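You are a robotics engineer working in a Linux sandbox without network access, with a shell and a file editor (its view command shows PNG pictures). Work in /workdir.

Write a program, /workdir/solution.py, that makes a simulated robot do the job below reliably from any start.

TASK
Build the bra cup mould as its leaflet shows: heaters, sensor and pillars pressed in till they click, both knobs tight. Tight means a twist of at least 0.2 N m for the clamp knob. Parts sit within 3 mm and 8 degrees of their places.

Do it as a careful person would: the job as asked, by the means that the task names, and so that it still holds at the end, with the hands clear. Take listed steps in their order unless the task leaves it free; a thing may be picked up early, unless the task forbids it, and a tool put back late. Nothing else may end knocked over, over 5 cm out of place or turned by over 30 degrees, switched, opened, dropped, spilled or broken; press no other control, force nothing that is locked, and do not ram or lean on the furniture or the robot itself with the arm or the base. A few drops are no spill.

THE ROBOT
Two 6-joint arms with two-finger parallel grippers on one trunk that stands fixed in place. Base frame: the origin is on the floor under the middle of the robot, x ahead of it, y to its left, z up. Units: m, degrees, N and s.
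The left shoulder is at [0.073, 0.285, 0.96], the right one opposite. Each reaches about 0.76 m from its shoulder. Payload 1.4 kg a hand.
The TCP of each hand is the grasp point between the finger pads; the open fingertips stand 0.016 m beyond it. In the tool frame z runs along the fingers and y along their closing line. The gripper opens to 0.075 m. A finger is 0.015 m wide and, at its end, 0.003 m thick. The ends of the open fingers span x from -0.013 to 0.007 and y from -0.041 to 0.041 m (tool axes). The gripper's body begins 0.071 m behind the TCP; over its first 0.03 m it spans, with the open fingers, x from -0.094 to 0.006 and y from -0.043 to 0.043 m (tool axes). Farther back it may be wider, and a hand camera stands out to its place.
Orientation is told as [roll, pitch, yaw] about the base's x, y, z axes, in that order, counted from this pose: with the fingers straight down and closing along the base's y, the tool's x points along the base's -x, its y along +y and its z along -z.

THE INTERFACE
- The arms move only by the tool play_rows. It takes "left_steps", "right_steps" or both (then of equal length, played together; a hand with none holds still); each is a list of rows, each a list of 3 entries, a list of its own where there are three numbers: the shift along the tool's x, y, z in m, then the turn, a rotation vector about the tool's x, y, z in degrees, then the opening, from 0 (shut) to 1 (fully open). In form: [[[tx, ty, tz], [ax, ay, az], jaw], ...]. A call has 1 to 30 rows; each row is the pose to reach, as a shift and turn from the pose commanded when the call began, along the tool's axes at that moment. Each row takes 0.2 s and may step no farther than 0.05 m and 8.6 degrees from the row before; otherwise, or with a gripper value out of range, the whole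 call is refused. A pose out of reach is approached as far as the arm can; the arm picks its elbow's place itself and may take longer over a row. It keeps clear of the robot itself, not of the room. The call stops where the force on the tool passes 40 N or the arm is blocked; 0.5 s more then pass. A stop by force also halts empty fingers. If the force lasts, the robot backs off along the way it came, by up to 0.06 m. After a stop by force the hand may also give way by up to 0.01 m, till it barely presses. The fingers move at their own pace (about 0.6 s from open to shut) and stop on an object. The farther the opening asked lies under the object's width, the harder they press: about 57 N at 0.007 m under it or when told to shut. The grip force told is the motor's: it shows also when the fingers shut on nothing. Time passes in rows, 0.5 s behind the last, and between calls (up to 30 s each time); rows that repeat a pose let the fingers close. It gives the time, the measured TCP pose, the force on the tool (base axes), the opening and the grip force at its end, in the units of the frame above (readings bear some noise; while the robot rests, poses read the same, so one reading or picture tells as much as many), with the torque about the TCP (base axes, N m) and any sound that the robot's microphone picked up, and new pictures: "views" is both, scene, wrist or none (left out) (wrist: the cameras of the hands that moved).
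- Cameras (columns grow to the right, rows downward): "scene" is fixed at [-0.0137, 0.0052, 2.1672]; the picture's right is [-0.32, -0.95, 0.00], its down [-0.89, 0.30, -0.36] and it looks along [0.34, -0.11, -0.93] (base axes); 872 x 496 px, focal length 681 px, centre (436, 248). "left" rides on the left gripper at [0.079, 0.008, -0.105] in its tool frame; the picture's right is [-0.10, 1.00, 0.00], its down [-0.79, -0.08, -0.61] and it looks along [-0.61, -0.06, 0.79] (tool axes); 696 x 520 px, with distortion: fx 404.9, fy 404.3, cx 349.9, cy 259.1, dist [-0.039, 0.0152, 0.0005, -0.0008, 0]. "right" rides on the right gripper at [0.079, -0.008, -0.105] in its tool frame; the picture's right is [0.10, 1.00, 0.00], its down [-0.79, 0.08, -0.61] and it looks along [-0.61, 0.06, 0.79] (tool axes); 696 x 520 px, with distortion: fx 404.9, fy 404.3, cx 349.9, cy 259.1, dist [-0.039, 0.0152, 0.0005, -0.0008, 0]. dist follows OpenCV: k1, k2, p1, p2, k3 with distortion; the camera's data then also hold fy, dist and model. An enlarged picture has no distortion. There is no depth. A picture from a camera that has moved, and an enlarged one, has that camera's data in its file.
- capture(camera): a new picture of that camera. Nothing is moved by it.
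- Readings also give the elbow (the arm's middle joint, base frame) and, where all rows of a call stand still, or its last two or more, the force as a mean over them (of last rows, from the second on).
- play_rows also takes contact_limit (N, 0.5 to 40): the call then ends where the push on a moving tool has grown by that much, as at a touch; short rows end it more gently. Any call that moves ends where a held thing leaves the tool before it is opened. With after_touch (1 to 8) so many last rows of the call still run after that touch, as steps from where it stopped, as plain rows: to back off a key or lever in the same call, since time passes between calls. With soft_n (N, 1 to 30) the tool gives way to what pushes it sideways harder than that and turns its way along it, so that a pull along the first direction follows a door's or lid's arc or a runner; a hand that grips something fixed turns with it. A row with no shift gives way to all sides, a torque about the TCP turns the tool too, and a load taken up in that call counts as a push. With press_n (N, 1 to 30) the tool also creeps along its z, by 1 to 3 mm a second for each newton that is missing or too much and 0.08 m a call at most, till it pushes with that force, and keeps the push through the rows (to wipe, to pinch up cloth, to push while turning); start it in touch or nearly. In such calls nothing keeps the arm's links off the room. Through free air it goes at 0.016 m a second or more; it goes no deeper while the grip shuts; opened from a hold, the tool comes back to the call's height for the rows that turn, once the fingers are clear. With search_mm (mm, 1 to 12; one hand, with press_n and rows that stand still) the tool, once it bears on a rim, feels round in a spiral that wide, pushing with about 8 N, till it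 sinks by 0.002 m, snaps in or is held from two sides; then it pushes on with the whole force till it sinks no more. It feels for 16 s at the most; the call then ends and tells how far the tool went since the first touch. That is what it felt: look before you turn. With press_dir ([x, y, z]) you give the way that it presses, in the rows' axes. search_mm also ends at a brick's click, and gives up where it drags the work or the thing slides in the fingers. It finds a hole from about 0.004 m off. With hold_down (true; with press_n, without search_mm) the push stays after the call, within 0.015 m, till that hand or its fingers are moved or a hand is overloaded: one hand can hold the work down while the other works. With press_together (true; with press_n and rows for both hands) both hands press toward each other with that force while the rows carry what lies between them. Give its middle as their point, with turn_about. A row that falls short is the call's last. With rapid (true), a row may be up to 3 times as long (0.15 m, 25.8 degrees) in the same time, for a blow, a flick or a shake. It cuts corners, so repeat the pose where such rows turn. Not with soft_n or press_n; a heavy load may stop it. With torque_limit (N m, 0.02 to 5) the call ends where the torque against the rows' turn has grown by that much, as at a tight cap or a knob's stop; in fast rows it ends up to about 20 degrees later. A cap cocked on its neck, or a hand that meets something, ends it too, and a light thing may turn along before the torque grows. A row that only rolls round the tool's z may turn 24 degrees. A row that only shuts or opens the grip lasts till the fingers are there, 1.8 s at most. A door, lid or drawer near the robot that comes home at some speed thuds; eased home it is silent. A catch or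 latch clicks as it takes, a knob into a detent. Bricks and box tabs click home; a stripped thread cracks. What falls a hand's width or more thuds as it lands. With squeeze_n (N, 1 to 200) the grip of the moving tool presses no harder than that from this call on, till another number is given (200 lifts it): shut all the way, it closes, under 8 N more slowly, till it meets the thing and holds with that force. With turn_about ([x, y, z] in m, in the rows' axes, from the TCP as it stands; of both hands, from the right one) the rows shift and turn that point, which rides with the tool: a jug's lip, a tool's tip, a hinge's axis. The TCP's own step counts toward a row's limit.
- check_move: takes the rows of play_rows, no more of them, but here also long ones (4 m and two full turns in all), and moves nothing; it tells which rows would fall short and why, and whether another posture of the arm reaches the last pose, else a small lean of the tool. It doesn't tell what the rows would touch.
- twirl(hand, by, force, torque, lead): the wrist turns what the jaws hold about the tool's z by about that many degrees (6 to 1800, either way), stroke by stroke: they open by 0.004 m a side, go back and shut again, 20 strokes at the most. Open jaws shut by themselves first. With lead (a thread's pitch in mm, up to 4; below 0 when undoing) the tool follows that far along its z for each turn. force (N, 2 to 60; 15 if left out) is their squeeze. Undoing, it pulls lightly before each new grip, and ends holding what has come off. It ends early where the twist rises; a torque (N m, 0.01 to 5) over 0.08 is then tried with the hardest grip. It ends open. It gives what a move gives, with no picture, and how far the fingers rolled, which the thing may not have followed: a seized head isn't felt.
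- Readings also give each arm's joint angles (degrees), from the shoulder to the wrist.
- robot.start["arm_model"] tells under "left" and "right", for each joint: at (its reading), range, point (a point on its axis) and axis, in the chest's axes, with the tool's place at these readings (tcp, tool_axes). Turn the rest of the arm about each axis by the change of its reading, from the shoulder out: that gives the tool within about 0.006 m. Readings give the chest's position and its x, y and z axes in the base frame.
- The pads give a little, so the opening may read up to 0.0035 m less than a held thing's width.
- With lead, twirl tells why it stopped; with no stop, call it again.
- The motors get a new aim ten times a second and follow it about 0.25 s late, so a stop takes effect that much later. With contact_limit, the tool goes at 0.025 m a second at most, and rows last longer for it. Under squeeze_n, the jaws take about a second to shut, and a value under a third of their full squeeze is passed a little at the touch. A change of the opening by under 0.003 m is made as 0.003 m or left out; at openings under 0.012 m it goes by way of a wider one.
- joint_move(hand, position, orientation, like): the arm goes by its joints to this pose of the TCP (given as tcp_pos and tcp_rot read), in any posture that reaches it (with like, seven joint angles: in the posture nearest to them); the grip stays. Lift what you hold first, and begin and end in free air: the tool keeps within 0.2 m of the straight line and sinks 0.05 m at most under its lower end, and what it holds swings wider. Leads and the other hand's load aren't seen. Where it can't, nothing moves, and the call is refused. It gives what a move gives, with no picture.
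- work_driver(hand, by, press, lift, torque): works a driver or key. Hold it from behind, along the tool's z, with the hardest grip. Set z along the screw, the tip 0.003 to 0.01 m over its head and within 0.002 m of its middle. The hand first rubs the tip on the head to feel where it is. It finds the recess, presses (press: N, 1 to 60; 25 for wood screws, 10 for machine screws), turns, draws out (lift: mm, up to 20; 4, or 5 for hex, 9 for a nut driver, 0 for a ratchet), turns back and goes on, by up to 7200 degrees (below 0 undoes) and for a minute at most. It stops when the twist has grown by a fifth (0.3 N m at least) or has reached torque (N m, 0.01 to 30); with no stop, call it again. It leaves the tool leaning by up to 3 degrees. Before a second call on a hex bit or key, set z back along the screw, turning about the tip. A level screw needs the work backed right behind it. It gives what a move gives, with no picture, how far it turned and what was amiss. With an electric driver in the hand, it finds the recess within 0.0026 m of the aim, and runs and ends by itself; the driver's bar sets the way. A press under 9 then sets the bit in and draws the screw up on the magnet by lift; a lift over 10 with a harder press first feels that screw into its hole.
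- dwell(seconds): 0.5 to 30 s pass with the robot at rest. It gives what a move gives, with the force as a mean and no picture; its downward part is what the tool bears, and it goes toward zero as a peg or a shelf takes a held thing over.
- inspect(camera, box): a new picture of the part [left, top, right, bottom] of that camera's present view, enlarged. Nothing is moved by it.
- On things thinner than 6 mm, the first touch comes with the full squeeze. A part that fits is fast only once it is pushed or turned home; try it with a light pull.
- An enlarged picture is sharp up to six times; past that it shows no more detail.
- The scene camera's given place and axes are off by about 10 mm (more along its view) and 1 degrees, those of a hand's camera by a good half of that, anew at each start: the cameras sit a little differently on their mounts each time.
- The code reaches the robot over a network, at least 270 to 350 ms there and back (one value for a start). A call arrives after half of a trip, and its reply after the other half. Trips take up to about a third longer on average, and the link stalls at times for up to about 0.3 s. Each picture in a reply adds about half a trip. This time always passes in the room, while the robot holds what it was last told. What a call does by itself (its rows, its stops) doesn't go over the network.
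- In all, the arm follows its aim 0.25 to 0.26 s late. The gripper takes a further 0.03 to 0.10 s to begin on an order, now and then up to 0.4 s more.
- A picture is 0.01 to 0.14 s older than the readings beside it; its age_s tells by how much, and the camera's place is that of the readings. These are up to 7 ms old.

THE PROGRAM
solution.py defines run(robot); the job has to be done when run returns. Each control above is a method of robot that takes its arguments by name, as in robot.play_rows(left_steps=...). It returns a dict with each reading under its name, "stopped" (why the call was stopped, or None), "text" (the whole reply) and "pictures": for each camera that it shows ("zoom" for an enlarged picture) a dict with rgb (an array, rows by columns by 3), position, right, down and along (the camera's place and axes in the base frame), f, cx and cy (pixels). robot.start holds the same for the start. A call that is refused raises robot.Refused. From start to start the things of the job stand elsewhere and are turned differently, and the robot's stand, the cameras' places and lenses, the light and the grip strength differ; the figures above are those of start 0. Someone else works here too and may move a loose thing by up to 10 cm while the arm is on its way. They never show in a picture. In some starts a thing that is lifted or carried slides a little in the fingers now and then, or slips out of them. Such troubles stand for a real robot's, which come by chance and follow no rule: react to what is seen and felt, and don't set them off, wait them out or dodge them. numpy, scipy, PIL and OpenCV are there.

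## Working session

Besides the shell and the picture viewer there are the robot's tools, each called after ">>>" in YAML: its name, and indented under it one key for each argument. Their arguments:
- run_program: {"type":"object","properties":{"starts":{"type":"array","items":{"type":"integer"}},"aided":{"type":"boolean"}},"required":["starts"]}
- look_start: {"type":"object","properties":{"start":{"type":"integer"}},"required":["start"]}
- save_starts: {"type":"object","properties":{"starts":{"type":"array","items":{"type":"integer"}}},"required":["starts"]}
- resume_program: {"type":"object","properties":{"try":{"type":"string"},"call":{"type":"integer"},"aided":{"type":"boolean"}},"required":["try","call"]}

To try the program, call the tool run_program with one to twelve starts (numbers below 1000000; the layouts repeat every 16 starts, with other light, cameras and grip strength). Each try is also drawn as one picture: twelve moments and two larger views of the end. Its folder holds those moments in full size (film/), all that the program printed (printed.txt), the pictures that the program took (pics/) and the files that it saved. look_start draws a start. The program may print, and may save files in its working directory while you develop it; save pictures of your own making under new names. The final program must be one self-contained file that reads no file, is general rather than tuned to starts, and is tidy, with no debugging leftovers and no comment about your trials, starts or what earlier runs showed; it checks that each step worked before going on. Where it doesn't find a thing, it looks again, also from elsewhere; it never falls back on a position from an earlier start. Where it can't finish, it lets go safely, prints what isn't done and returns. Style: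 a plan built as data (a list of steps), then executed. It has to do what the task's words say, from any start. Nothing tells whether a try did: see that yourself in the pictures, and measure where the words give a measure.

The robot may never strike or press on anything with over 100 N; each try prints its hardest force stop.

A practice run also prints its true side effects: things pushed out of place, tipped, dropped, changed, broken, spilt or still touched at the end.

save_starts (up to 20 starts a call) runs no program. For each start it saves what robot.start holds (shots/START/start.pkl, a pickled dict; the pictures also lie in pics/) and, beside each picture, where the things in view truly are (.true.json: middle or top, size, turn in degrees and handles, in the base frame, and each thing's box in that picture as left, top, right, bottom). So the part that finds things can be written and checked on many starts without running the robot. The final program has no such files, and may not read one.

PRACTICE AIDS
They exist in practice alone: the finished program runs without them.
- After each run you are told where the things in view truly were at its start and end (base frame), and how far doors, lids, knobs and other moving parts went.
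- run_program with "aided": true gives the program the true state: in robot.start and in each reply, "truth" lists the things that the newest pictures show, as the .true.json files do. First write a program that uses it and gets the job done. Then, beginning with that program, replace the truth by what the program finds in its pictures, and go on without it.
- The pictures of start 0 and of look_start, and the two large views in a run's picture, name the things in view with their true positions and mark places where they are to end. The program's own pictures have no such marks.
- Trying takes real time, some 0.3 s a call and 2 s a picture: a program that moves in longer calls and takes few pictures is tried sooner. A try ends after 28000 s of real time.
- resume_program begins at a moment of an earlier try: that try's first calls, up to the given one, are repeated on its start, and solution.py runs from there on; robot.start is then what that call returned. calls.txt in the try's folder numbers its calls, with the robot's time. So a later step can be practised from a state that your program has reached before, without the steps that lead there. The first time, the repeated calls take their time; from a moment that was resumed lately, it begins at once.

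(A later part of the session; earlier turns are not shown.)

```bash
cd /workdir; ls; wc -l dev/src/*.py; cat dev/src/70_planning.py
```

```text
__pycache__
dev
pics
runs
shots
solution.py
start0
tmp
    24 dev/src/00_head.py
   130 dev/src/10_geometry.py
   332 dev/src/20_picture.py
   276 dev/src/30_arm.py
   193 dev/src/40_models.py
   216 dev/src/45_finding.py
   179 dev/src/50_motion.py
   457 dev/src/60_bench.py
   198 dev/src/70_planning.py
   398 dev/src/80_handling.py
   139 dev/src/82_room.py
    91 dev/src/85_knobs.py
   171 dev/src/90_plan.py
  2804 total
# ------------------------------------------------------------------ choosing grasps

BACK = shift(z=-0.055)
HOVER = 0.022
LEG_COST = 2.5
NO_ZONE = np.zeros((0, 4))


def zone_gaps(solids, zone):
    """How far each ball of a zone is from some solids."""
    return solids.distance(zone[:, :3]) - zone[:, 3]


def within_reach(bench, spots):
    """Which spots of the table lie near an arm, and not behind the plate or the rack."""
    walls = sum((rack.solids for rack in bench.loose(RACK)), bench.mould.solids)
    eyes = [np.r_[arm.base[:2, 3], TABLE + 0.01] for arm in bench.arms]
    return np.any([(np.linalg.norm(spots - eye, axis=1) < 0.58) & ~walls.hide(spots + 0.01 * Z, eye) for eye in eyes], 0)


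def table_places(bench, thing, rest, keep_off):
    """Bare spots of the table where a thing may rest in a certain way, the roomiest first."""
    kind, spots = thing.kind, bench.spots
    others, low = bench.solids([thing]), keep_off[keep_off[:, 2] - keep_off[:, 3] < TABLE + 0.06]
    flawed = (bench.bare <= 0) & ((thing.solids.distance(spots) > 0.025) | (kind is FRAME))
    gaps = np.min([others.distance(spots + 0.012 * Z, 0.1), others.distance(spots + 0.05 * Z, 0.1),
                   cKDTree(low[:, :2]).query(spots[:, :2])[0] - 0.005,
                   cKDTree(spots[flawed & (bench.on_table(spots, 0.02) | kind.round)]).query(spots)[0] + 0.015], 0)
    middles = spots[bench.on_table(spots, 0.033) & ~flawed & within_reach(bench, spots) & (gaps > 0.02)]
    rolls = rest[1] == 90
    headings = np.arange(0, 360 if kind.round else 180, 30 if rolls else 360 if kind.round else 10) * DEG
    poses = shift(*middles.T)[:, None] @ rot("z", headings)
    hull = np.unique(np.round(apply(rest_pose(*rest), skin(kind.shape.solids, 0.03))[:, :2], 2), axis=0)
    room = gaps[cKDTree(spots).query(apply(poses, np.c_[hull, np.zeros(len(hull))]))[1]].min(2)
    room[room <= 0.012] = 0
    while room.size and room.max() > 0.012:
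        best = np.minimum(room, 0.06).mean(1).argmax()
        for T, gap in zip(poses[best], room[best]):
            may_roll_off = rolls and not bench.on_table(apply(T, np.outer([-0.1, 0.1], Y))).all()
            if gap > 0.012:
                yield Place(T @ rest_pose(*rest), cost=2 * np.exp(-gap / 0.02) + 1.5 * may_roll_off + 4 * (kind is PILLAR))
        room[np.linalg.norm(middles - middles[best], axis=1) < 0.1 - 0.3 * kind.size] = 0


def free_places(bench, thing, keep_off=NO_ZONE, hosts=()):
    """Places where a thing may be put down for a while: on the table, or in free holes."""
    kind = thing.kind
    rests = {kind.rests[0], nearest_rest(kind, thing.pose)} if kind.small and kind is not PILLAR else kind.rests[:1]
    places = [place for rest in rests for place in table_places(bench, thing, rest, keep_off)]
    for host in [*bench.loose(RACK), *bench.loose(DIE_RACK), *hosts]:
        if (host.kind, kind) in SEATS:
            places += [replace(seat, cost=0.8) for seat in bench.seats(host, kind)
                       if np.all(zone_gaps(kind.shape.solids.at(seat.pose), keep_off) > 5 * MM)]
    return places


def sunk_depth(thing):
    """How far a thing has to be lifted till it is free of what it may sit in."""
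    return SEATS[thing.host.kind, thing.kind][2] * MM + 2 * MM if thing.host else 0.02 * (thing.kind is DIE)


def stations(tools, depth):
    """The tool's poses at a place, drawn back from it, and lifted off it."""
    return np.array([tools, tools @ BACK, raised(tools, depth + HOVER)])


def reach_costs(arm, tools, depths, least=3 * DEG):
    """What it costs an arm to work with its tool at these poses, whatever stands round them."""
    costs = np.full(tools.shape[:-2], np.inf)
    tilt = np.arccos(np.clip(-tools[..., 2, 2], -1, 1))
    corners = np.c_[arm.given_mount[:3, 3], (0, 0.008, 0.012), (0, -0.008, 0.012), (-0.093, 0.02, -0.051), (-0.093, -0.02, -0.051)]
    hopeful = ((tilt < 63 * DEG) & (tools[..., 2, 3] + np.min(tools[..., 2, :3] @ corners, -1) > TABLE)
               & (np.linalg.norm(tools[..., :2, 3] - arm.base[:2, 3], axis=-1) < 0.76))
    depths = np.broadcast_to(depths, costs.shape)[hopeful]
    room = arm.room(arm.solve(stations(tools[hopeful], depths))).min(0)
    flat_view = np.maximum(0, (tools[hopeful] @ arm.mount)[:, 2, 2] + 0.5)
    costs[hopeful] = np.where(room > least, np.exp(-room / (8 * DEG)) + np.where(depths > 0, 1.0, 0.3)
                              * ((tilt[hopeful] / (45 * DEG)) ** 2 + flat_view), np.inf)
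    return costs


def room_costs(bench, arm, thing, grasp, tools, depth, margin=1.5 * MM):
    """What it costs to work with the tool at these poses among all that stands there."""
    costs = reach_costs(arm, tools, depth, (3 if margin else 0.5) * DEG)
    balls = hand_balls(arm, grasp.opening)
    costs[np.min(tools[:, 2, :3] @ balls[:, :3].T - balls[:, 3], 1) + tools[:, 2, 3] < TABLE - 2.7 * MM + margin] = np.inf
    hopeful = np.flatnonzero(np.isfinite(costs))
    if len(hopeful):
        tools = tools[hopeful]
        poses = np.r_[stations(tools, depth), [tools @ shift(z=-0.025), raised(tools, depth / 2 + 0.008)]]
        gaps = clearance(arm, arm.solve(poses.reshape(-1, 4, 4)), bench.obstacles(arm, [thing]), balls).reshape(len(poses), -1).min(0)
        costs[hopeful] += np.where(gaps > margin - 0.7 * MM, 2.5 * np.exp(-np.maximum(gaps, 0) / (3.5 * MM)), np.inf)
    return costs


def makeshift_grasps(bench, thing, count=5000):
    """A few grasps, drawn by chance, that just get hold of a small thing where it is awkward to reach."""
    kind, axis, lying = thing.kind, thing.pose[:3, 2], abs(thing.pose[2, 2]) < 0.5
    heading, tilt, roll = bench.chance.uniform([-180, 0, -32], [180, 60, 32], (count, 3)).T * DEG
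    tools = tool_axes(heading, tilt, roll * lying)
    along, climbs = np.abs(tools[:, :3, 1] @ axis), np.abs(tools[:, 2, :3]).T
    widths = 2 * kind.radius * np.sqrt(1 - along ** 2) + kind.length * along
    openings = np.round(widths + bench.chance.choice([9 * MM, 14 * MM], count), 3)
    spots = np.where(along > 0.8, kind.length / 2, kind.middle) if lying else kind.length / 2 + np.sign(axis[2]) * (kind.length / 2 - 5 * MM)
    points = thing.pose[:3, 3] + np.outer(spots * np.ones(count), axis)
    floor = TABLE if thing.level == TABLE else thing.level + 3 * MM
    bites = np.minimum((points[:, 2] - floor - 6 * MM * climbs[0] - (openings / 2 + 3 * MM) * climbs[1] + 2 * MM * climbs[1]) / climbs[2], 6 * MM)
    tools = shift(*points.T) @ tools @ shift(-1 * MM, 0, bites - 16 * MM)
    fees = 1 + 3 * climbs[1] + 2 * along * np.sqrt(1 - along ** 2) - 100 * bites
    grasps = []
    for arm in bench.arms:
        costs = np.where((bites > 0) & (openings < FULL_OPENING), fees + reach_costs(arm, tools, 0.0), np.inf)
        hopeful = np.flatnonzero(np.isfinite(costs))
        for k in hopeful[np.argsort(costs[hopeful] + bench.chance.uniform(0, 1, len(hopeful)))][:200]:
            grasp = Grasp(inverse(thing.pose) @ tools[k], widths[k], openings[k], fees[k] + 1, firm=False)
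            if len(grasps) < 12 and np.isfinite(room_costs(bench, arm, thing, grasp, tools[k, None], 0.0)[0]):
                grasps.append(grasp)
    return grasps


@dataclass
class Leg:
    """The first carry on a thing's way to one of some goals.

    stands tell the whole way: for each taking and each putting the arm, the grasp and the place.
    """
    thing: Thing
    goals: list
    stands: list
    spin: np.ndarray
    cost: float

    def __post_init__(self):
        self.arm, self.grasp, self.place = self.stands[1]
        self.last = len(self.stands) == 2

    def zones(self):
        """For each stand, balls that fill the room which the hand and the thing need there."""
        for number, (arm, grasp, place) in enumerate(self.stands):
            balls = hand_balls(arm, grasp.opening)
            load = skin(self.thing.kind.shape.solids.at(place.pose)) if number else np.zeros((0, 3))
            yield np.vstack([np.c_[apply(T, balls[:, :3]), balls[:, 3]] for T in stations(place.tool(grasp), place.depth)]
                            + [np.c_[load, np.zeros(len(load))]])


def plan_leg(bench, thing, goals, stops=(), makeshifts=()):
    """The first leg of the cheapest way that takes a thing to one of the goals, perhaps by way of stops."""
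    kind, grasps = thing.kind, [*thing.kind.grasps, *makeshifts]
    places = [Place(thing.pose, sunk_depth(thing)), *goals, *stops]
    poses, depths, fees = (np.array([getattr(place, name) for place in places]) for name in ("pose", "depth", "cost"))
    tools = poses[:, None, None] @ (kind.spins @ np.array([grasp.pose for grasp in grasps])[:, None])
    ways = list(itertools.product(bench.arms, grasps))
    costs = np.array([np.concatenate([reach_costs(arm, *place) for arm in bench.arms]) for place in zip(tools, depths)])
    costs[np.ix_((np.abs(poses[:, 2, 2] - poses[0, 2, 2]) > 0.5) | (depths > 0), [not grasp.firm for _, grasp in ways])] = np.inf
    turns = np.linalg.norm(tools[..., :3, :3] - tools[:1, :, :1, :3, :3], axis=(3, 4))
    costs += np.tile(2 * turns * np.array([[not grasp.firm] for grasp in grasps]), (1, 2, 1))
    whims = np.random.default_rng(bench.setbacks).uniform(0, min(0.4 * bench.setbacks, 1.5), len(ways))
    way_fees = LEG_COST + np.array([grasp.cost for _, grasp in ways]) + whims
    is_goal = np.array([False] + [True] * len(goals) + [False] * len(stops))
    checked = set()
    for _ in range(600):
        best, ahead = costs.min(2), np.where(is_goal, 0.0, np.inf)
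        for _ in range(4):
            arrival = best + (ahead + fees)[:, None]
            departure = best + arrival[1:].min(0) + way_fees
            ahead = np.where(is_goal, 0.0, departure.min(1))
        if not np.isfinite(ahead[0]):
            return None
        chain, at = [], 0
        while not is_goal[at] and len(chain) < 8:
            way = departure[at].argmin()
            chain += [(at, way), (at := 1 + arrival[1:, way].argmin(), way)]
        if checked.issuperset(chain):
            log("plan", kind.name, round(ahead[0], 1), len(checked), " ".join(f"{at}{ways[w][0].side[0]}{w % len(grasps)}:{best[at, w]:.1f}" for at, w in chain))  # dev
            spins = [kind.spins[costs[link].argmin()] for link in chain]
            stands = [(*ways[way], places[at].spun(spin)) for (at, way), spin in zip(chain, spins)]
            return Leg(thing, goals, stands, spins[0], ahead[0])
        for at, way in set(chain) - checked:
            costs[at, way] = room_costs(bench, ways[way][0], thing, ways[way][1], tools[at, way % len(grasps)], depths[at])
            checked.add((at, way))
    return None


def cheapest(legs):
    return min(filter(None, legs), key=lambda leg: leg.cost, default=None)


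def plan_carry(bench, things, goals):
    """The first leg that takes one of the things toward a goal: straight there, unless that is awkward."""
    leg = cheapest(plan_leg(bench, thing, goals) for thing in things if goals)
    if goals and (leg is None or leg.cost > 2 * LEG_COST + 1.5):
        hosts = [bench.mould] if goals[0].host is bench.mould and things[0].kind in SNAPS else []
        stops = {thing: free_places(bench, thing, hosts=hosts) for thing in things}
        leg = cheapest(plan_leg(bench, thing, goals, stops[thing]) for thing in things)
        if leg is None:
            leg = cheapest(plan_leg(bench, thing, goals, stops[thing], makeshift_grasps(bench, thing))
                           for thing in things if thing.kind.small and not thing.host)
    return leg
```

```bash
cd /workdir; cat dev/src/80_handling.py
```

```text
# ------------------------------------------------------------------ taking and putting

PECKS = np.array([(0, 0)] * 4 + [(radius * np.cos(2.4 * k), radius * np.sin(2.4 * k))
                                 for k, radius in enumerate(np.linspace(0.6, 2.8, 16))]) * MM
PRESSES = (20, 26, 31, 31, 35, 35)  # in N


def approach(bench, leg):
    """Look, and plan anew where needed, till a hand stands right before the thing; give the leg."""
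    thing, pictures, doubted = leg.thing, [], False
    for _ in range(7):
        arm, tool = leg.arm, thing.pose @ leg.spin @ leg.grasp.pose
        before = arm.reach(tool @ BACK)
        if pictures:
            bench.travel(arm, [before], leg.grasp.opening)
            pictures.append(bench.look(arm))
        else:
            pictures.append(bench.view(arm, thing, 0.17 + thing.kind.size, 1.0 * doubted, before))
        if not bench.recheck(thing, pictures):
            if doubted:
                thing.lost = True
                raise Trouble(f"the {thing.kind.name} is not where it was")
            pictures, doubted = [], True
            continue
        tools = thing.pose @ thing.kind.spins @ leg.grasp.pose
        changes = np.linalg.norm(difference(tools, tool) * np.repeat([1, 0.03], 3), axis=1)
        nearest = changes.argmin()
        if changes[nearest] > 6 * MM or not np.isfinite(room_costs(bench, arm, thing, leg.grasp, tools[nearest, None], 0.0, 0.0)[0]):
            leg = plan_carry(bench, [thing], leg.goals)
            if leg is None:
                raise Trouble(f"no grasp takes the {thing.kind.name} to its place")
        else:
            leg.spin = thing.kind.spins[nearest]
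            if len(pictures) > 1:
                return leg
    raise Trouble(f"the {thing.kind.name} does not show plainly")


def seize(leg):
    """Close the fingers on a thing that lies before the hand."""
    thing, arm, grasp = leg.thing, leg.arm, leg.grasp
    tool = thing.pose @ leg.spin @ grasp.pose
    near_table = lowest(arm, arm.solve(tool), hand_balls(arm, grasp.opening)) < TABLE + 3 * MM
    goal, height = raised(tool, -0.5 * MM * near_table - thing.sunk), tool[2, 3]
    arm.settle(raised(tool, -thing.sunk) @ shift(z=-0.025), 2.5 * MM)
    for tolerance in (0, 2 * MM, 4 * MM, 4 * MM):
        if arm.miss(tool) > tolerance:
            arm.line(goal, 0.015 if tolerance else 0.006, learn=arm.miss(tool) > 4 * MM if tolerance else not near_table)
            tool[2, 3] = np.clip(arm.tool[2, 3], height - thing.sunk, height)
    off = difference(inverse(arm.tool) @ tool @ inverse(grasp.pose), inverse(grasp.pose))
    log("seize", thing.kind.name, arm.side, "miss", mm(difference(inverse(tool) @ arm.tool, np.eye(4))), "tilt", round(np.arccos(-tool[2, 2]) / DEG))  # dev
    arm.grasp = grasp
    if arm.miss(tool) > 7 * MM:
        thing.lost = True
        raise Trouble(f"the hand does not get to the {thing.kind.name}")
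    width = arm.grip(0, squeeze_n=thing.kind.squeeze if grasp.firm else 15)
    if abs(width - grasp.width + 1 * MM) > 3.5 * MM if grasp.firm else width < 4 * MM:
        thing.lost = True
        raise Trouble(f"the fingers missed the {thing.kind.name}")
    arm.held, arm.grasp = thing, replace(grasp, pose=inverse(moved(inverse(grasp.pose), off * [1, 0, 1, 0, 1, 0])), width=width)
    arm.seized = arm.grasp.pose


def holds(arm):
    return arm.held is not None and arm.width > 0.45 * min(arm.grasp.width, 16 * MM)


def check_hold(arm):
    if not holds(arm):
        raise Trouble(f"the {arm.held.kind.name} has slipped out")


def held_pose(arm):
    return arm.tool @ inverse(arm.grasp.pose)


def held_solids(arm):
    return arm.held.kind.shape.solids.at(held_pose(arm)) if arm.held else Solids()


def lift(bench, arm):
    """Raise the seized thing till it is free; one that sticks is let go again."""
    thing, host, arm.loaded = arm.held, arm.held.host, True
    arm.origin = Place(inverse(host.pose) @ thing.pose, sunk_depth(thing) - 2 * MM, host) if host else Place(thing.pose)
    goal = raised(arm.tool, sunk_depth(thing) + HOVER)
    for count in range(4):
        with contextlib.suppress(Trouble):
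            arm.line(goal, 0.006)
        check_hold(arm)
        if goal[2, 3] - arm.tool[2, 3] < 0.6 * HOVER or count > 1 and not host:
            thing.host, thing.placed = None, False
            return
    thing.placed = host is bench.mould
    release(arm, arm.origin)
    raise Trouble(f"the {thing.kind.name} does not come free")


def sight_held(arm, pictures, others, doubt=0):
    """Correct the held thing's pose in the hand by a picture of the hand's camera and, if there is one, another from aside.

    The thing is taken to have slid in the fingers only where that fits far better, or where there is much doubt.
    """
    kind, tool = arm.held.kind, arm.tool
    (own, *aside), shape = kind.looks(pictures, tool[:3, 3])
    aside = [picture for picture in aside if len(shape.trace(picture, held_pose(arm), others)[0]) > 15]
    start = tool @ inverse(arm.seized if aside else arm.grasp.pose)
    pads = tool @ shift(z=8 * MM) @ rot("y", -34 * DEG)
    slack = ([3, 2, 3], [3, 3, 3]) if not kind.small else ([2, 0.7, 2 if aside else 0.5], [0.5, 1, 0.5])
    leans, depths, rolls = np.arange(-30, 31, 5 if kind is DIE else 3), np.arange(-10, 11, 2), np.arange(-18, 19, 6) if kind is DIE else [0]
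    end_on = kind.small and abs(start[:3, 2] @ pads[:3, 2]) > 0.85
    if (end_on or kind is SPRING) and not aside:
        # A coil, or a part seen from its end, shows neither its lean nor its depth.
        slack, leans, depths = ([2, 0.7, 0.05], [0.05] * 3), [0], [0]
    if end_on and kind is not SPRING:
        own.cover(box((-0.03, 0), (-0.03, 0.03), (-0.022, -0.02)).at(pose(start[:3, 3] + kind.length * start[:3, 2], pads[:3, :3])))
    plays = [0.5 * MM, 0.5 * MM + 0.015 * (start[2, 3] - PLATE_TOP)] if aside else [0.0]

    def fitted(T):
        twists = freedom(*slack, pads[:3, :3])
        twists[:3, 3:] = np.cross(twists[3:, 3:].T, T[:3, 3] - pads[:3, 3]).T
        return fit_outline([own, *aside], shape, T, twists, (3 if kind.small else 6) * MM, others, plays)

    def sought(leans, rolls, count):
        x, y, z = np.multiply(grid(rolls, leans, rolls), DEG)
        poses = pads @ rot("x", x) @ rot("y", y) @ rot("z", z) @ inverse(pads) @ start
        offsets = np.stack(grid(np.arange(-8, 9, 2), [0], depths), 1) * MM @ pads[:3, :3].T
        return max((fitted(T) for _, T in search_outline([own, *aside], shape, poses, offsets, 2 * MM, count)), key=lambda fit: fit.merit)

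    fit = fitted(start)
    if aside and (shifted := sought([0], [0], 1)).merit > 1.1 * fit.merit:
        fit = shifted
    if aside or fit.support < 0.65:
        slid, gain = sought(leans, rolls, 5), 1 + (0.05 if not kind.small else 0.25 if aside else 0.5) / (1 + doubt)
        if slid.merit > gain * fit.merit and slid.support > (0.4 if aside else 0.6):
            fit = slid
    log("held", kind.name, round(fit.support, 2), fit.count, mm(difference(inverse(tool) @ fit.pose, inverse(arm.seized))), "aside", len(aside), "endon", int(end_on))  # dev
    if fit.support > 0.4:
        arm.grasp = replace(arm.grasp, pose=inverse(fit.pose) @ tool)


def lookout(bench, arm, place):
    """A posture over a place; a pin is held a little aside there, so that it does not hide its hole."""
    over = place.tool(arm.grasp, place.depth + HOVER)
    if place.host and arm.held.kind in SNAPS:
        q = arm.solve(over @ shift(y=np.array([-0.014, 0.014])))
        q = q[arm.room(q) > DEG]
        gaps = clearance(arm, q, bench.obstacles(arm), laden_balls(arm, arm.width))
        if np.any(gaps > 5 * MM):
            return q[gaps.argmax()]
    return arm.reach(over)


def take_aim(bench, arm, place, doubt):
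    """Look at the held thing and at its seat."""
    check_hold(arm)
    note_aim(bench, arm, place)  # dev
    host, pictures = place.host, [bench.look(arm)]
    if host:
        shows = bench.place_host(host, pictures[0], held_solids(arm))
        pictures += bench.watch(arm, host, raised(place.pose, place.depth + 0.015)[:3, 3])
        if not shows and len(pictures) == 1:
            host.lost = True
            raise Trouble(f"the {host.kind.name} is not where it was")
    sight_held(arm, pictures, bench.solids(), doubt)


def suit(bench, arm, place):
    """A place spun to suit the hand. Where that can't hold the thing upright there, a little lean is overlooked."""
    kind, grasp = arm.held.kind, arm.grasp
    for lean in np.array([0, 0.5, -0.5, 1, -1]) * kind.lean * DEG:
        held = moved(np.eye(4), np.r_[0, 0, 0, lean * grasp.pose[:3, 1]]) @ grasp.pose
        costs = room_costs(bench, arm, arm.held, grasp, place.pose @ kind.spins @ held, place.depth, 0.0)
        costs[0] -= 1.5
        if np.isfinite(costs.min()):
            log("suit", lean / DEG, costs.argmin()) if lean or costs.argmin() else None  # dev
            arm.grasp = replace(grasp, pose=held)
            return place.spun(kind.spins[costs.argmin()])
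    raise Trouble(f"the {kind.name} can not be brought to its place as it is held")


def bring(bench, arm, place, doubt=0):
    """Carry the held thing to just over a place; give that place, spun to suit the hand."""
    place = suit(bench, arm, place)
    for _ in range(4):
        bench.travel(arm, [lookout(bench, arm, place)])
        if arm.grasp.firm:
            take_aim(bench, arm, place, doubt)
        place = suit(bench, arm, place)
        if arm.miss(place.tool(arm.grasp, place.depth + HOVER)) < 22 * MM:
            return place
    raise Trouble(f"the {arm.held.kind.name} does not stay still in the hand")


def height_over(arm, place):
    """How far the held thing still is over its place."""
    return held_pose(arm)[2, 3] - place.pose[2, 3]


def rise(arm, height):
    """Poses that take the tool straight up to a height."""
    way = max(height - arm.tool[2, 3], 0.0)
    return list(between(arm.tool, raised(arm.tool, way), int(way / (5 * MM)) + 1))


def peck(arm, aim, force):
    """Lift the tool off, take it over an aim and dip it a little below that."""
    poses = rise(arm, aim[2, 3] + 8 * MM) + [raised(aim, height * MM) for height in (8, 8, 7, 3, 0, -3, -4)]
    arm.push(poses, np.r_[np.zeros(len(poses) - 2), force / 3, force])


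def insert(bench, arm, place):
    """Peck with the held thing round its seat till it goes in, and now and then take aim anew; give the place."""
    drift, rims = np.zeros(3), []
    for count, offset in enumerate(np.c_[PECKS, np.zeros(len(PECKS))]):
        if count in (4, 9, 15):
            arm.push(rise(arm, place.tool(arm.grasp, place.depth + HOVER)[2, 3]), 0)
            place, rims = bring(bench, arm, place, count // 4), []
        mouth = raised(place.pose, place.depth + np.clip(np.percentile(rims or [0], 70), -3 * MM, 3 * MM))
        aim = shift(*offset - drift) @ mouth @ arm.grasp.pose
        for height in () if rims else (15, 8):
            with contextlib.suppress(Trouble):
                arm.line(raised(aim, height * MM))
        peck(arm, aim, 3)
        if held_pose(arm)[2, 3] < mouth[2, 3] - 2 * MM:
            log("peck", count, ((held_pose(arm) - mouth)[:3, 3] / MM).round(1), "drift", (drift / MM).round(1))  # dev
            arm.push([raised(aim, -depth * MM) for depth in (7, 10, 10)], [4, 7, 8])
        check_hold(arm)
        off = (held_pose(arm) - mouth)[:3, 3]
        log("peck", count, (off / MM).round(1), "drift", (drift / MM).round(1))  # dev
        if "snap" in arm.heard or off[2] < -min(0.55 * place.depth, 4.3 * MM) and lower(arm, place) < 0.45 * place.depth + 2 * MM:
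            return place
        rims.append(height_over(arm, place) - place.depth)
        if min(rims) > 12 * MM and bench.missing(arm.held.kind) > 0:
            bench.things.append(Thing(arm.held.kind, place.pose, host=place.host, sure=True, placed=place.host is bench.mould))
            raise Trouble(f"the seat for the {arm.held.kind.name} is not free")
        drift = np.clip(drift + (off - offset) * [1, 1, 0] / min(count + 3, 6), -4 * MM, 4 * MM)
    place.host.lost = True
    raise Trouble(f"the {arm.held.kind.name} does not find its seat")


def lower(arm, place):
    """Take the held thing straight down into its seat and lean on it there; tell how far over its place it ends."""
    height = max(height_over(arm, place), 0.0) + 1.5 * MM
    poses = between(arm.tool, raised(arm.tool, -height), int(height / (4 * MM)) + 1)
    arm.push(np.r_[poses, poses[-1:]], 4)
    log("lowered", round(height_over(arm, place) / MM, 1))  # dev
    return height_over(arm, place)


def lay(arm, place):
    """Take the held thing down to the table without leaning on it, for that would set it rolling."""
    arm.line(place.tool(arm.grasp, 8 * MM))
    for _ in range(3):
        arm.line(raised(arm.tool, 0.5 * MM - height_over(arm, place)), 0.004, learn=False)
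        if height_over(arm, place) < 2.5 * MM:
            break
    return place


def press(arm, point, forces):
    """Push down on a point in ever harder pulses till something clicks or the tool slips off; tell whether it clicked.

    From pulse to pulse the push is rocked a little to and fro, so that a pin does not jam in its hole.
    """
    start, ahead = arm.tool, unit((point - arm.base[:3, 3]) * [1, 1, 0])
    for force, rock in zip(forces, itertools.cycle((0, 0, 1, -1))):
        if "snap" not in arm.heard and arm.miss(start) < 14 * MM:
            pulse = force * np.array([0.3, 0.7, 1, 1, 1, 0.5, 0.1])
            arm.push([arm.tool] * len(pulse), pulse, lever=point - start[:3, 3] + rock * 7 * MM * ahead, rapid=True)
            log("press", force, arm.heard, arm.reply["stopped"], ((arm.tool - start)[:3, 3] / MM).round(1))  # dev
    return "snap" in arm.heard


def release(arm, place):
    """Leave the held thing at a place: open the fingers and draw the hand back."""
    arm.relax()
    arm.held.pose, arm.held.host = place.pose, place.host
    arm.held = None
    path = arm.solve(between(arm.tool, arm.tool @ BACK, 7))
    with contextlib.suppress(Trouble):
        arm.follow(np.r_[[arm.joints], path[np.cumprod(arm.room(path) > -0.5 * DEG) > 0]], opening=arm.grasp.opening, squeeze_n=200)


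def withdraw(bench, arm):
    """Open a hand that is close to something, and draw it back."""
    if not bench.folded(arm):
        arm.relax()
        arm.grip(max(arm.grasp.opening if arm.grasp else 0.0, arm.opening), squeeze_n=200)
        bench.back_off(arm, arm.opening)


def put(bench, arm, place, for_good=False):
    """Bring the held thing to a place and leave it there; a pin that is to stay is pressed in."""
    thing = arm.held
    place = bring(bench, arm, place)
    arm.heard = ""
    try:
        place = insert(bench, arm, place) if place.host else lay(arm, place)
    except Trouble:
        if "snap" not in arm.heard:
            arm.push(rise(arm, place.tool(arm.grasp, place.depth + HOVER)[2, 3]), 0)
            raise
    if place.host is bench.mould:
        thing.done = thing.kind in SNAPS and press(arm, held_pose(arm)[:3, 3], PRESSES * for_good)
        thing.placed = for_good or thing.done
    log("put", thing.kind.name, "height", round(height_over(arm, place) / MM, 1), "heard", arm.heard)  # dev
    release(arm, place)


def carry(bench, leg):
    """Do a first leg, or a better one once the thing shows plainly; tell whether it ended at a goal."""
    leg = approach(bench, leg)
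    seize(leg)
    lift(bench, leg.arm)
    put(bench, leg.arm, leg.place, leg.last)
    return leg.last or leg.thing.done


def set_down(bench, arm):
    """Put the held thing down somewhere safe: as it rests, or else just as it is held."""
    thing = arm.held
    sight_held(arm, [bench.look(arm)], bench.solids())
    places = free_places(bench, thing) + [arm.origin] * (arm.origin.host is not bench.mould)
    resting = len(places)
    turned = pose([0, 0, 0], held_pose(arm)[:3, :3])
    drop = -apply(turned @ arm.grasp.pose, laden_balls(arm, arm.grasp.opening)[:, :3])[:, 2].min() + 4 * MM
    spots = np.unique([(place.pose @ shift(z=thing.kind.middle))[:2, 3].round(3) for place in places if not place.host], axis=0)
    places += [Place(shift(*spot, TABLE + drop) @ rot("z", heading * DEG) @ turned, cost=6.0)
               for spot in spots for heading in range(0, 360, 30)]
    tools = np.array([place.pose @ thing.kind.spins @ arm.grasp.pose for place in places])
    costs = reach_costs(arm, tools, np.array([[place.depth] for place in places])).min(1) + [place.cost for place in places]
    for k in np.argsort(costs + bench.chance.uniform(0, 1, len(costs)))[:np.isfinite(costs).sum()]:
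        if np.isfinite(room_costs(bench, arm, thing, arm.grasp, tools[k], places[k].depth).min()):
            put(bench, arm, places[k])
            thing.lost = k >= resting
            return
    raise Trouble(f"there is no room to put the {thing.kind.name} down")


def press_home(bench, thing):
    """Take a new hold of a pin that stands in its hole and press it; tell whether it clicked."""
    leg = plan_leg(bench, thing, [Place(thing.pose)])
    if thing.kind is not PILLAR and (not leg or bench.setbacks % 2 == 0):
        return poke_home(bench, thing)
    if not leg:
        raise Trouble(f"no hand gets at the {thing.kind.name} to press it")
    leg = approach(bench, leg)
    arm, seat = leg.arm, Place(inverse(bench.mould.pose) @ thing.pose, host=bench.mould)
    seize(leg)
    arm.heard = ""
    try:
        thing.done = press(arm, thing.middle, PRESSES[1:])
    finally:
        release(arm, seat)
    return thing.done


def plan_touch(bench, thing, spot, way=np.zeros(3)):
    """The arm and the tool's pose with which shut fingertips touch a spot on top of a thing, with room for a way; or None."""
    options = []
    for arm, lean in itertools.product(bench.arms, range(-30, 51, 10)):
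        tips = Grasp(tool_axes(0, lean * DEG) @ shift(-1.5 * MM - 5 * MM * np.sign(lean), 0, -16 * MM), 0.0, 0.0)
        tools = spot @ HEATER.spins @ tips.pose
        costs = np.maximum(*(room_costs(bench, arm, thing, tips, poses, 5 * MM) for poses in (tools, shift(*way) @ tools)))
        options.append((costs.min() + bench.chance.uniform(0, 0.3), arm, tools[costs.argmin()]))
    cost, arm, tool = min(options, key=lambda option: option[0])
    return (arm, tool) if np.isfinite(cost) else None


def hover(bench, thing, arm, tool):
    """Take the shut fingertips over where they are to touch a thing, and look; give the tool's pose for that touch."""
    tool = inverse(thing.pose) @ tool
    bench.travel(arm, [arm.reach(raised(thing.pose @ tool, 27 * MM))], 0.0)
    bench.place_host(thing.host or thing, bench.look(arm))
    arm.line(raised(thing.pose @ tool, 14 * MM))
    return thing.pose @ tool


def poke_home(bench, thing):
    """Press a pin with a broad head with the shut fingertips; tell whether it clicked."""
    touch = plan_touch(bench, thing, thing.pose @ shift(z=thing.kind.length))
    if not touch:
        raise Trouble(f"no hand gets at the {thing.kind.name} to press it")
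    arm, tool, drift = touch[0], hover(bench, thing, *touch), np.zeros(3)
    arm.heard = ""
    for _ in range(6):
        peck(arm, shift(*-drift) @ raised(tool, 3 * MM), 0)
        off = (arm.tool - tool)[:3, 3]
        log("touch", (off / MM).round(1))  # dev
        if np.linalg.norm(off[:2]) < 2 * MM:
            press(arm, (arm.tool @ shift(z=16 * MM))[:3, 3], (22, 30, 35))
            break
        drift += 0.4 * off * [1, 1, 0]
    log("pressed", thing.kind.name, arm.heard, mm(difference(arm.tool, tool)))  # dev
    thing.done = "snap" in arm.heard
    arm.relax()
    arm.line(raised(tool, 27 * MM))
    return thing.done
```

```bash
cd /workdir; cat dev/src/82_room.py dev/src/90_plan.py
```

```text
# ------------------------------------------------------------------ making room


def move(bench, things, choices, keep_off=NO_ZONE, depth=0):
    """Take one of the things to a goal, by way of stops and making room where needed; give that thing.

    choices gives lists of goals, the best list first.
    """
    for _ in range(12):
        leg = next(filter(None, (plan_carry(bench, things, goals) for goals in choices())), None)
        if leg is None and depth < 3:
            leg = make_room(bench, things, choices, keep_off, depth)
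        elif leg is None:
            break
        if leg:
            things = [leg.thing]
            if carry(bench, leg):
                return leg.thing
    raise Trouble(f"the {things[0].kind.name} does not get to its place")


def move_aside(bench, thing, keep_off=NO_ZONE, depth=0):
    move(bench, [thing], lambda: [free_places(bench, thing, keep_off)], keep_off, depth)


def goes_with(other, thing):
    """Whether another thing can't be taken away from a thing, since that sits in it or lies on it."""
    return other in (thing, thing.host) or other.kind is RACK and other.solids.distance(thing.middle - 0.012 * Z) < 0


def make_room(bench, things, choices, keep_off, depth):
    """Shift one thing that bars the way, a small one rather than a large one; where none does, give the leg."""
    parts = [thing for thing in bench.things if thing.kind in PARTS and not (thing.placed or thing.done)]
    small, racks = [part for part in parts if part.kind.small], bench.loose(RACK)
    for movable in (small, small + racks, parts + racks):
        legs = []
        for thing in things:
            with bench.supposing([other for other in movable if not goes_with(other, thing)]):
                legs.append(plan_carry(bench, [thing], choices()[-1]))
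        leg = cheapest(legs)
        if leg:
            break
    else:
        doubted = things[bench.setbacks % len(things)]
        doubted.lost = not doubted.host
        raise Trouble(f"no grasp takes a {things[0].kind.name} to its place")
    zones, others = list(leg.zones()), [other for other in movable if not goes_with(other, leg.thing)]
    keep_off = np.vstack([keep_off, *zones])
    for zone in zones:
        gaps = {other: zone_gaps(other.solids, zone).min() for other in others}
        log("room", leg.thing.kind.name, {o.kind.name + str(k): round(g / MM) for k, (o, g) in enumerate(gaps.items()) if g < 6 * MM})  # dev
        if any(gaps.get(rack, 1.0) < 2 * MM for rack in racks):
            return shift_rack(bench, racks[0], zone, keep_off, depth)
        if min(gaps.values(), default=1.0) < 2 * MM:
            return move_aside(bench, min(gaps, key=gaps.get), keep_off, depth + 1)
    return leg


def dragged(T, point, way):
    """The pose in which the rack ends when a point of it is led along a way."""
    for step in [way / 8] * 8:
        lever = (point - T[:3, 3]) * [1, 1, 0]
        T = shift(*point + step) @ rot("z", np.cross(lever, step)[2] / (0.07 ** 2 + lever @ lever)) @ shift(*-point) @ T
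        point = point + step
    return T


def shift_rack(bench, rack, zone, keep_off, depth):
    """Drag the rack out of a zone by one of its pillars, or else by a hole, so little that it stays at its place."""
    small = [thing for thing in bench.things if thing.kind.small and not thing.host]
    fixed, hull = bench.solids([rack, *bench.guests(rack), *small]), skin(RACK.shape.solids, 0.012)
    least = min(fixed.distance(apply(rack.pose, hull)).min(), 4 * MM)
    pillars = [guest for guest in bench.guests(rack) if guest.kind is PILLAR]
    options = []
    for handle in pillars or bench.seats(rack, HEATER) + bench.seats(rack, PILLAR):
        for heading, length in itertools.product(np.arange(0, 360, 30) * DEG, (0.02, 0.032, 0.045, 0.06, 0.075)):
            way = length * np.array([np.cos(heading), np.sin(heading), 0])
            T = dragged(rack.pose, handle.pose[:3, 3], way)
            off, sweep = difference(T, bench.rack_home), apply(between(rack.pose, T, 3), hull).reshape(-1, 3)
            if np.linalg.norm(off[:2]) < 0.038 and abs(off[5]) < 20 * DEG and fixed.distance(sweep).min() >= least:
                gap = min(zone_gaps(RACK.shape.solids.at(T), zone).min(), 0.015)
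                swept = [thing for thing in small if thing.solids.distance(sweep).min()
                         < min(6 * MM, thing.solids.distance(apply(rack.pose, hull)).min() - MM)]
                options.append((gap - 0.003 * len(swept) - 0.05 * length, gap, handle, way, swept, sweep))
    for _, gap, handle, way, swept, sweep in sorted(options, key=lambda option: -option[0])[:12]:
        hold = plan_pull(bench, handle, way) if pillars else plan_touch(bench, rack, raised(handle.pose, handle.depth), way)
        if hold and gap > zone_gaps(rack.solids, zone).min() + MM:
            log("drag", (way / MM).round(), "gap", round(gap / MM, 1), "swept", len(swept))  # dev
            for thing in swept:
                move_aside(bench, thing, np.r_[keep_off, np.c_[sweep, np.zeros(len(sweep))]], depth + 1)
            (drag_by_pillar if pillars else drag_by_hole)(bench, rack, hold, way)
            return bench.locate(rack)
    raise Trouble("the rack can not be shifted out of the way")


def plan_pull(bench, pillar, way):
    """A leg that takes hold of a pillar in the rack, if a hand has room to lead it along a way."""
    with bench.supposing(set(bench.guests(pillar.host)) - {pillar}):
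        arrives = plan_leg(bench, pillar, [Place(shift(*way) @ pillar.pose)])
    return arrives and plan_leg(bench, pillar, [Place(pillar.pose)])


def drag(bench, arm, rack, way, force):
    """Lead a hand that has hold of the rack along a way with a force, and reckon where the rack has got to."""
    rack.lost, tool = True, arm.tool
    arm.push(between(tool, shift(*way) @ tool, int(np.linalg.norm(way) / 0.004)), np.linalg.norm(force), unit(force))
    log("dragged", ((arm.tool - tool)[:3, 3] / MM).round())  # dev
    bench.set_pose(rack, dragged(rack.pose, tool[:3, 3], (arm.tool - tool)[:3, 3] * [1, 1, 0]))


def drag_by_pillar(bench, rack, leg, way):
    leg = approach(bench, leg)
    seize(leg)
    try:
        drag(bench, leg.arm, rack, way, 3 * unit(way))
    finally:
        release(leg.arm, Place(inverse(rack.pose) @ leg.thing.pose, host=rack))


def drag_by_hole(bench, rack, touch, way):
    arm = touch[0]
    peck(arm, hover(bench, rack, *touch), 4)
    drag(bench, arm, rack, way, 4 * unit(way) - 5 * Z)
    arm.relax()
    arm.line(raised(arm.tool, 27 * MM))


def fetch_strays(bench):
    """Fetch the parts that no hand would get at any more once their turn has come."""
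    built = []
    for kind in PARTS:
        built += [Thing(kind, seat.pose) for seat in bench.seats(bench.mould, kind)]
        for thing in bench.loose(kind) if kind.small else ():
            with bench.supposing([other for other in bench.things if other.kind.small and other is not thing and not other.done], built):
                easy = (thing.host or any(np.isfinite(room_costs(bench, arm, thing, grasp, thing.pose @ kind.spins @ grasp.pose, 0.0, 5 * MM).min())
                                          for arm in bench.arms for grasp in kind.grasps) or len(makeshift_grasps(bench, thing)) > 10)
            if not easy:
                log("stray", kind.name, (thing.middle / MM).round())  # dev
                move_aside(bench, thing)
# ------------------------------------------------------------------ the job


def get_ready(bench):
    """Find the plate, and by it learn each arm's errors and where the leaflet and the table stand."""
    for arm in bench.arms[::-1]:
        arm.resync()
        bench.fold(arm)
    if not bench.mould:
        bench.find_plate(bench.arms[0])
    bench.find_leaflet([picture for arm in bench.arms for picture in bench.calibrate(arm)])


def candidates(bench, kind):
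    """The parts of a kind that may be taken next: one that is on the plate, the pillars outside the rack, or else all.

    A missing one is looked for.
    """
    if not bench.loose(kind):
        bench.search(kind, bench.mould.middle)
    things = sorted(bench.loose(kind), key=lambda thing: thing.host is not bench.mould)
    if not things:
        raise Trouble(f"no {kind.name} is in sight")
    astray = [thing for thing in things if np.all(np.abs(apply(inverse(bench.mould.pose), thing.middle[None])[0, :2]) < [0.08, 0.138])]
    return astray[:1] or [thing for thing in things if kind is PILLAR and not thing.host] or things


def seat_choices(bench, things):
    """The seats of the mould that are left for one of these things: the farthest alone, then all."""
    with bench.supposing(things):
        seats = bench.seats(bench.mould, things[0].kind)
    seats.sort(key=lambda seat: -np.linalg.norm((seat.pose - bench.arms[0].base)[:2, 3]))
    return [seats[:1], seats][:len(seats)]


def shows_seated(bench, thing, picture):
    """Whether a picture shows a part in its seat."""
    with bench.supposing([thing]):
        seat = inverse(bench.mould.pose) @ thing.pose
        bench.place_host(bench.mould, picture, thing.solids)
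    thing.pose, kind, others = bench.mould.pose @ seat, thing.kind, bench.solids([thing])
    if kind is SPRING:
        log("sits", "spring", colour_share([picture], kind, thing.pose, others))  # dev
        return colour_share([picture], kind, thing.pose, others) > 0.4
    twists = freedom([1, 1, 4], [1, 1, 0.1]) if kind.small else freedom([2, 2, 3], [3, 3, 1])
    fit = fit_thing([picture], kind, thing.pose, twists, 5 * MM, others)
    off = (fit.pose - thing.pose)[:3, :] @ [0, 0, kind.length / 2, 1]
    tilt = angle_between(fit.pose[:3, 2], thing.pose[:3, 2])
    log("sits", kind.name, round(fit.support, 2), fit.count, (off / MM).round(1), round(tilt / DEG, 1))  # dev
    return (fit.support > 0.5 and fit.count > 12 and np.linalg.norm(off[:2]) < 3 * MM and off[2] < (13 if kind in SNAPS else 7 if kind.small else 3) * MM
            and tilt < (2 if kind is FRAME else 5) * DEG)


def sits_well(bench, thing):
    """Look whether a part sits in its seat: from where the hand is, then from elsewhere."""
    arm = bench.nearest_arm(thing.middle)
    for attempt in range(4):
        near = not attempt and not bench.folded(arm) and thing.kind is not FRAME
        picture = bench.look(arm) if near else bench.view(arm, thing, 0.14 + thing.kind.size + 0.03 * attempt, attempt / 2)
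        if shows_seated(bench, thing, picture):
            return True
    return False


def turn_round(bench, pillar):
    """Take out a pillar that may be upside down, and lay it on the table with its other end counted as its foot."""
    pillar.placed = False
    move(bench, [pillar], lambda: [[place for place in free_places(bench, pillar) if not place.host]])
    pillar.pose = pillar.pose @ END_FOR_END


def fit_part(bench, kind, count):
    """Fit parts of a kind to the mould till so many are done."""
    while bench.fitted(kind) < count:
        thing = next((thing for thing in bench.loose(kind) if thing.placed), None)
        if not thing:
            things = candidates(bench, kind)
            thing = move(bench, things, lambda: seat_choices(bench, things))
        if thing.done:
            continue
        if not sits_well(bench, thing):
            thing.lost = True
            raise Trouble(f"the {kind.name} is not in its seat")
        thing.done = press_home(bench, thing) if kind in SNAPS else tighten(bench, thing) if kind is KNOB else True
        if not thing.done:
            thing.placed = kind is KNOB or bench.chance.random() < 0.6
            if kind is PILLAR and thing.merit:
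                turn_round(bench, thing)
            raise Trouble(f"the {kind.name} is not home")
    if count == kind.count:
        bench.things = [thing for thing in bench.things if thing not in bench.loose(kind)]


def free_hands(bench):
    """Leave both hands empty and clear of the work."""
    for arm in bench.arms:
        if holds(arm):
            set_down(bench, arm)
        elif arm.held:
            arm.held.pose, arm.held.lost, arm.held = raised(held_pose(arm), TABLE - held_pose(arm)[2, 3]), True, None
        withdraw(bench, arm)


def recover(bench):
    """After a trouble, free the hands and look for what has gone astray."""
    free_hands(bench)
    for thing in [thing for thing in bench.things if thing.lost]:
        if thing.kind not in PARTS:
            bench.locate(thing)
            continue
        bench.things.remove(thing)
        known = list(bench.things)
        bench.search(thing.kind, thing.middle)
        for found in set(bench.loose(PILLAR)) - set(known):
            found.pose = likelier_way_round(found.pose, thing.pose)
    bench.troubled = False


def fold_arms(bench):
    for arm in bench.arms:
        bench.fold(arm)


PATIENCE = 6000  # the time after which a step is not tried again, in s


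@dataclass
class Step:
    name: str
    action: callable
    arguments: tuple = ()
    tries: int = 15
    vital: bool = True


PLAN = [Step("find the plate", get_ready, tries=3),
        Step("find the parts", Bench.survey, tries=3),
        Step("fetch the parts that lie out of the way", fetch_strays, tries=8, vital=False),
        *(Step(f"fit {kind.name} {number} of {kind.count}", fit_part, (kind, number))
          for kind in PARTS for number in range(1, kind.count + 1)),
        Step("take the hands clear", fold_arms)]


def attempt(bench, step):
    """Do a step, and try again after a trouble; tell whether it was done."""
    for number in range(step.tries):
        bench.setbacks = number
        if number and bench.time > PATIENCE:
            break
        try:
            if bench.troubled:
                recover(bench)
            step.action(bench, *step.arguments)
            return True
        except Exception as trouble:
            bench.troubled = True
            print(f"{step.name}: {trouble}")
            note_trouble(bench, step, trouble)  # dev
    return not step.vital


def run(robot):
    bench = Bench(robot)
    for number, step in enumerate(PLAN):
        if not attempt(bench, step):
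            for ending in (free_hands, free_hands, fold_arms):
                    ending(bench)
            print("Not done:", ", ".join(step.name for step in PLAN[number:]))
            return
    print("The mould is built.")
```

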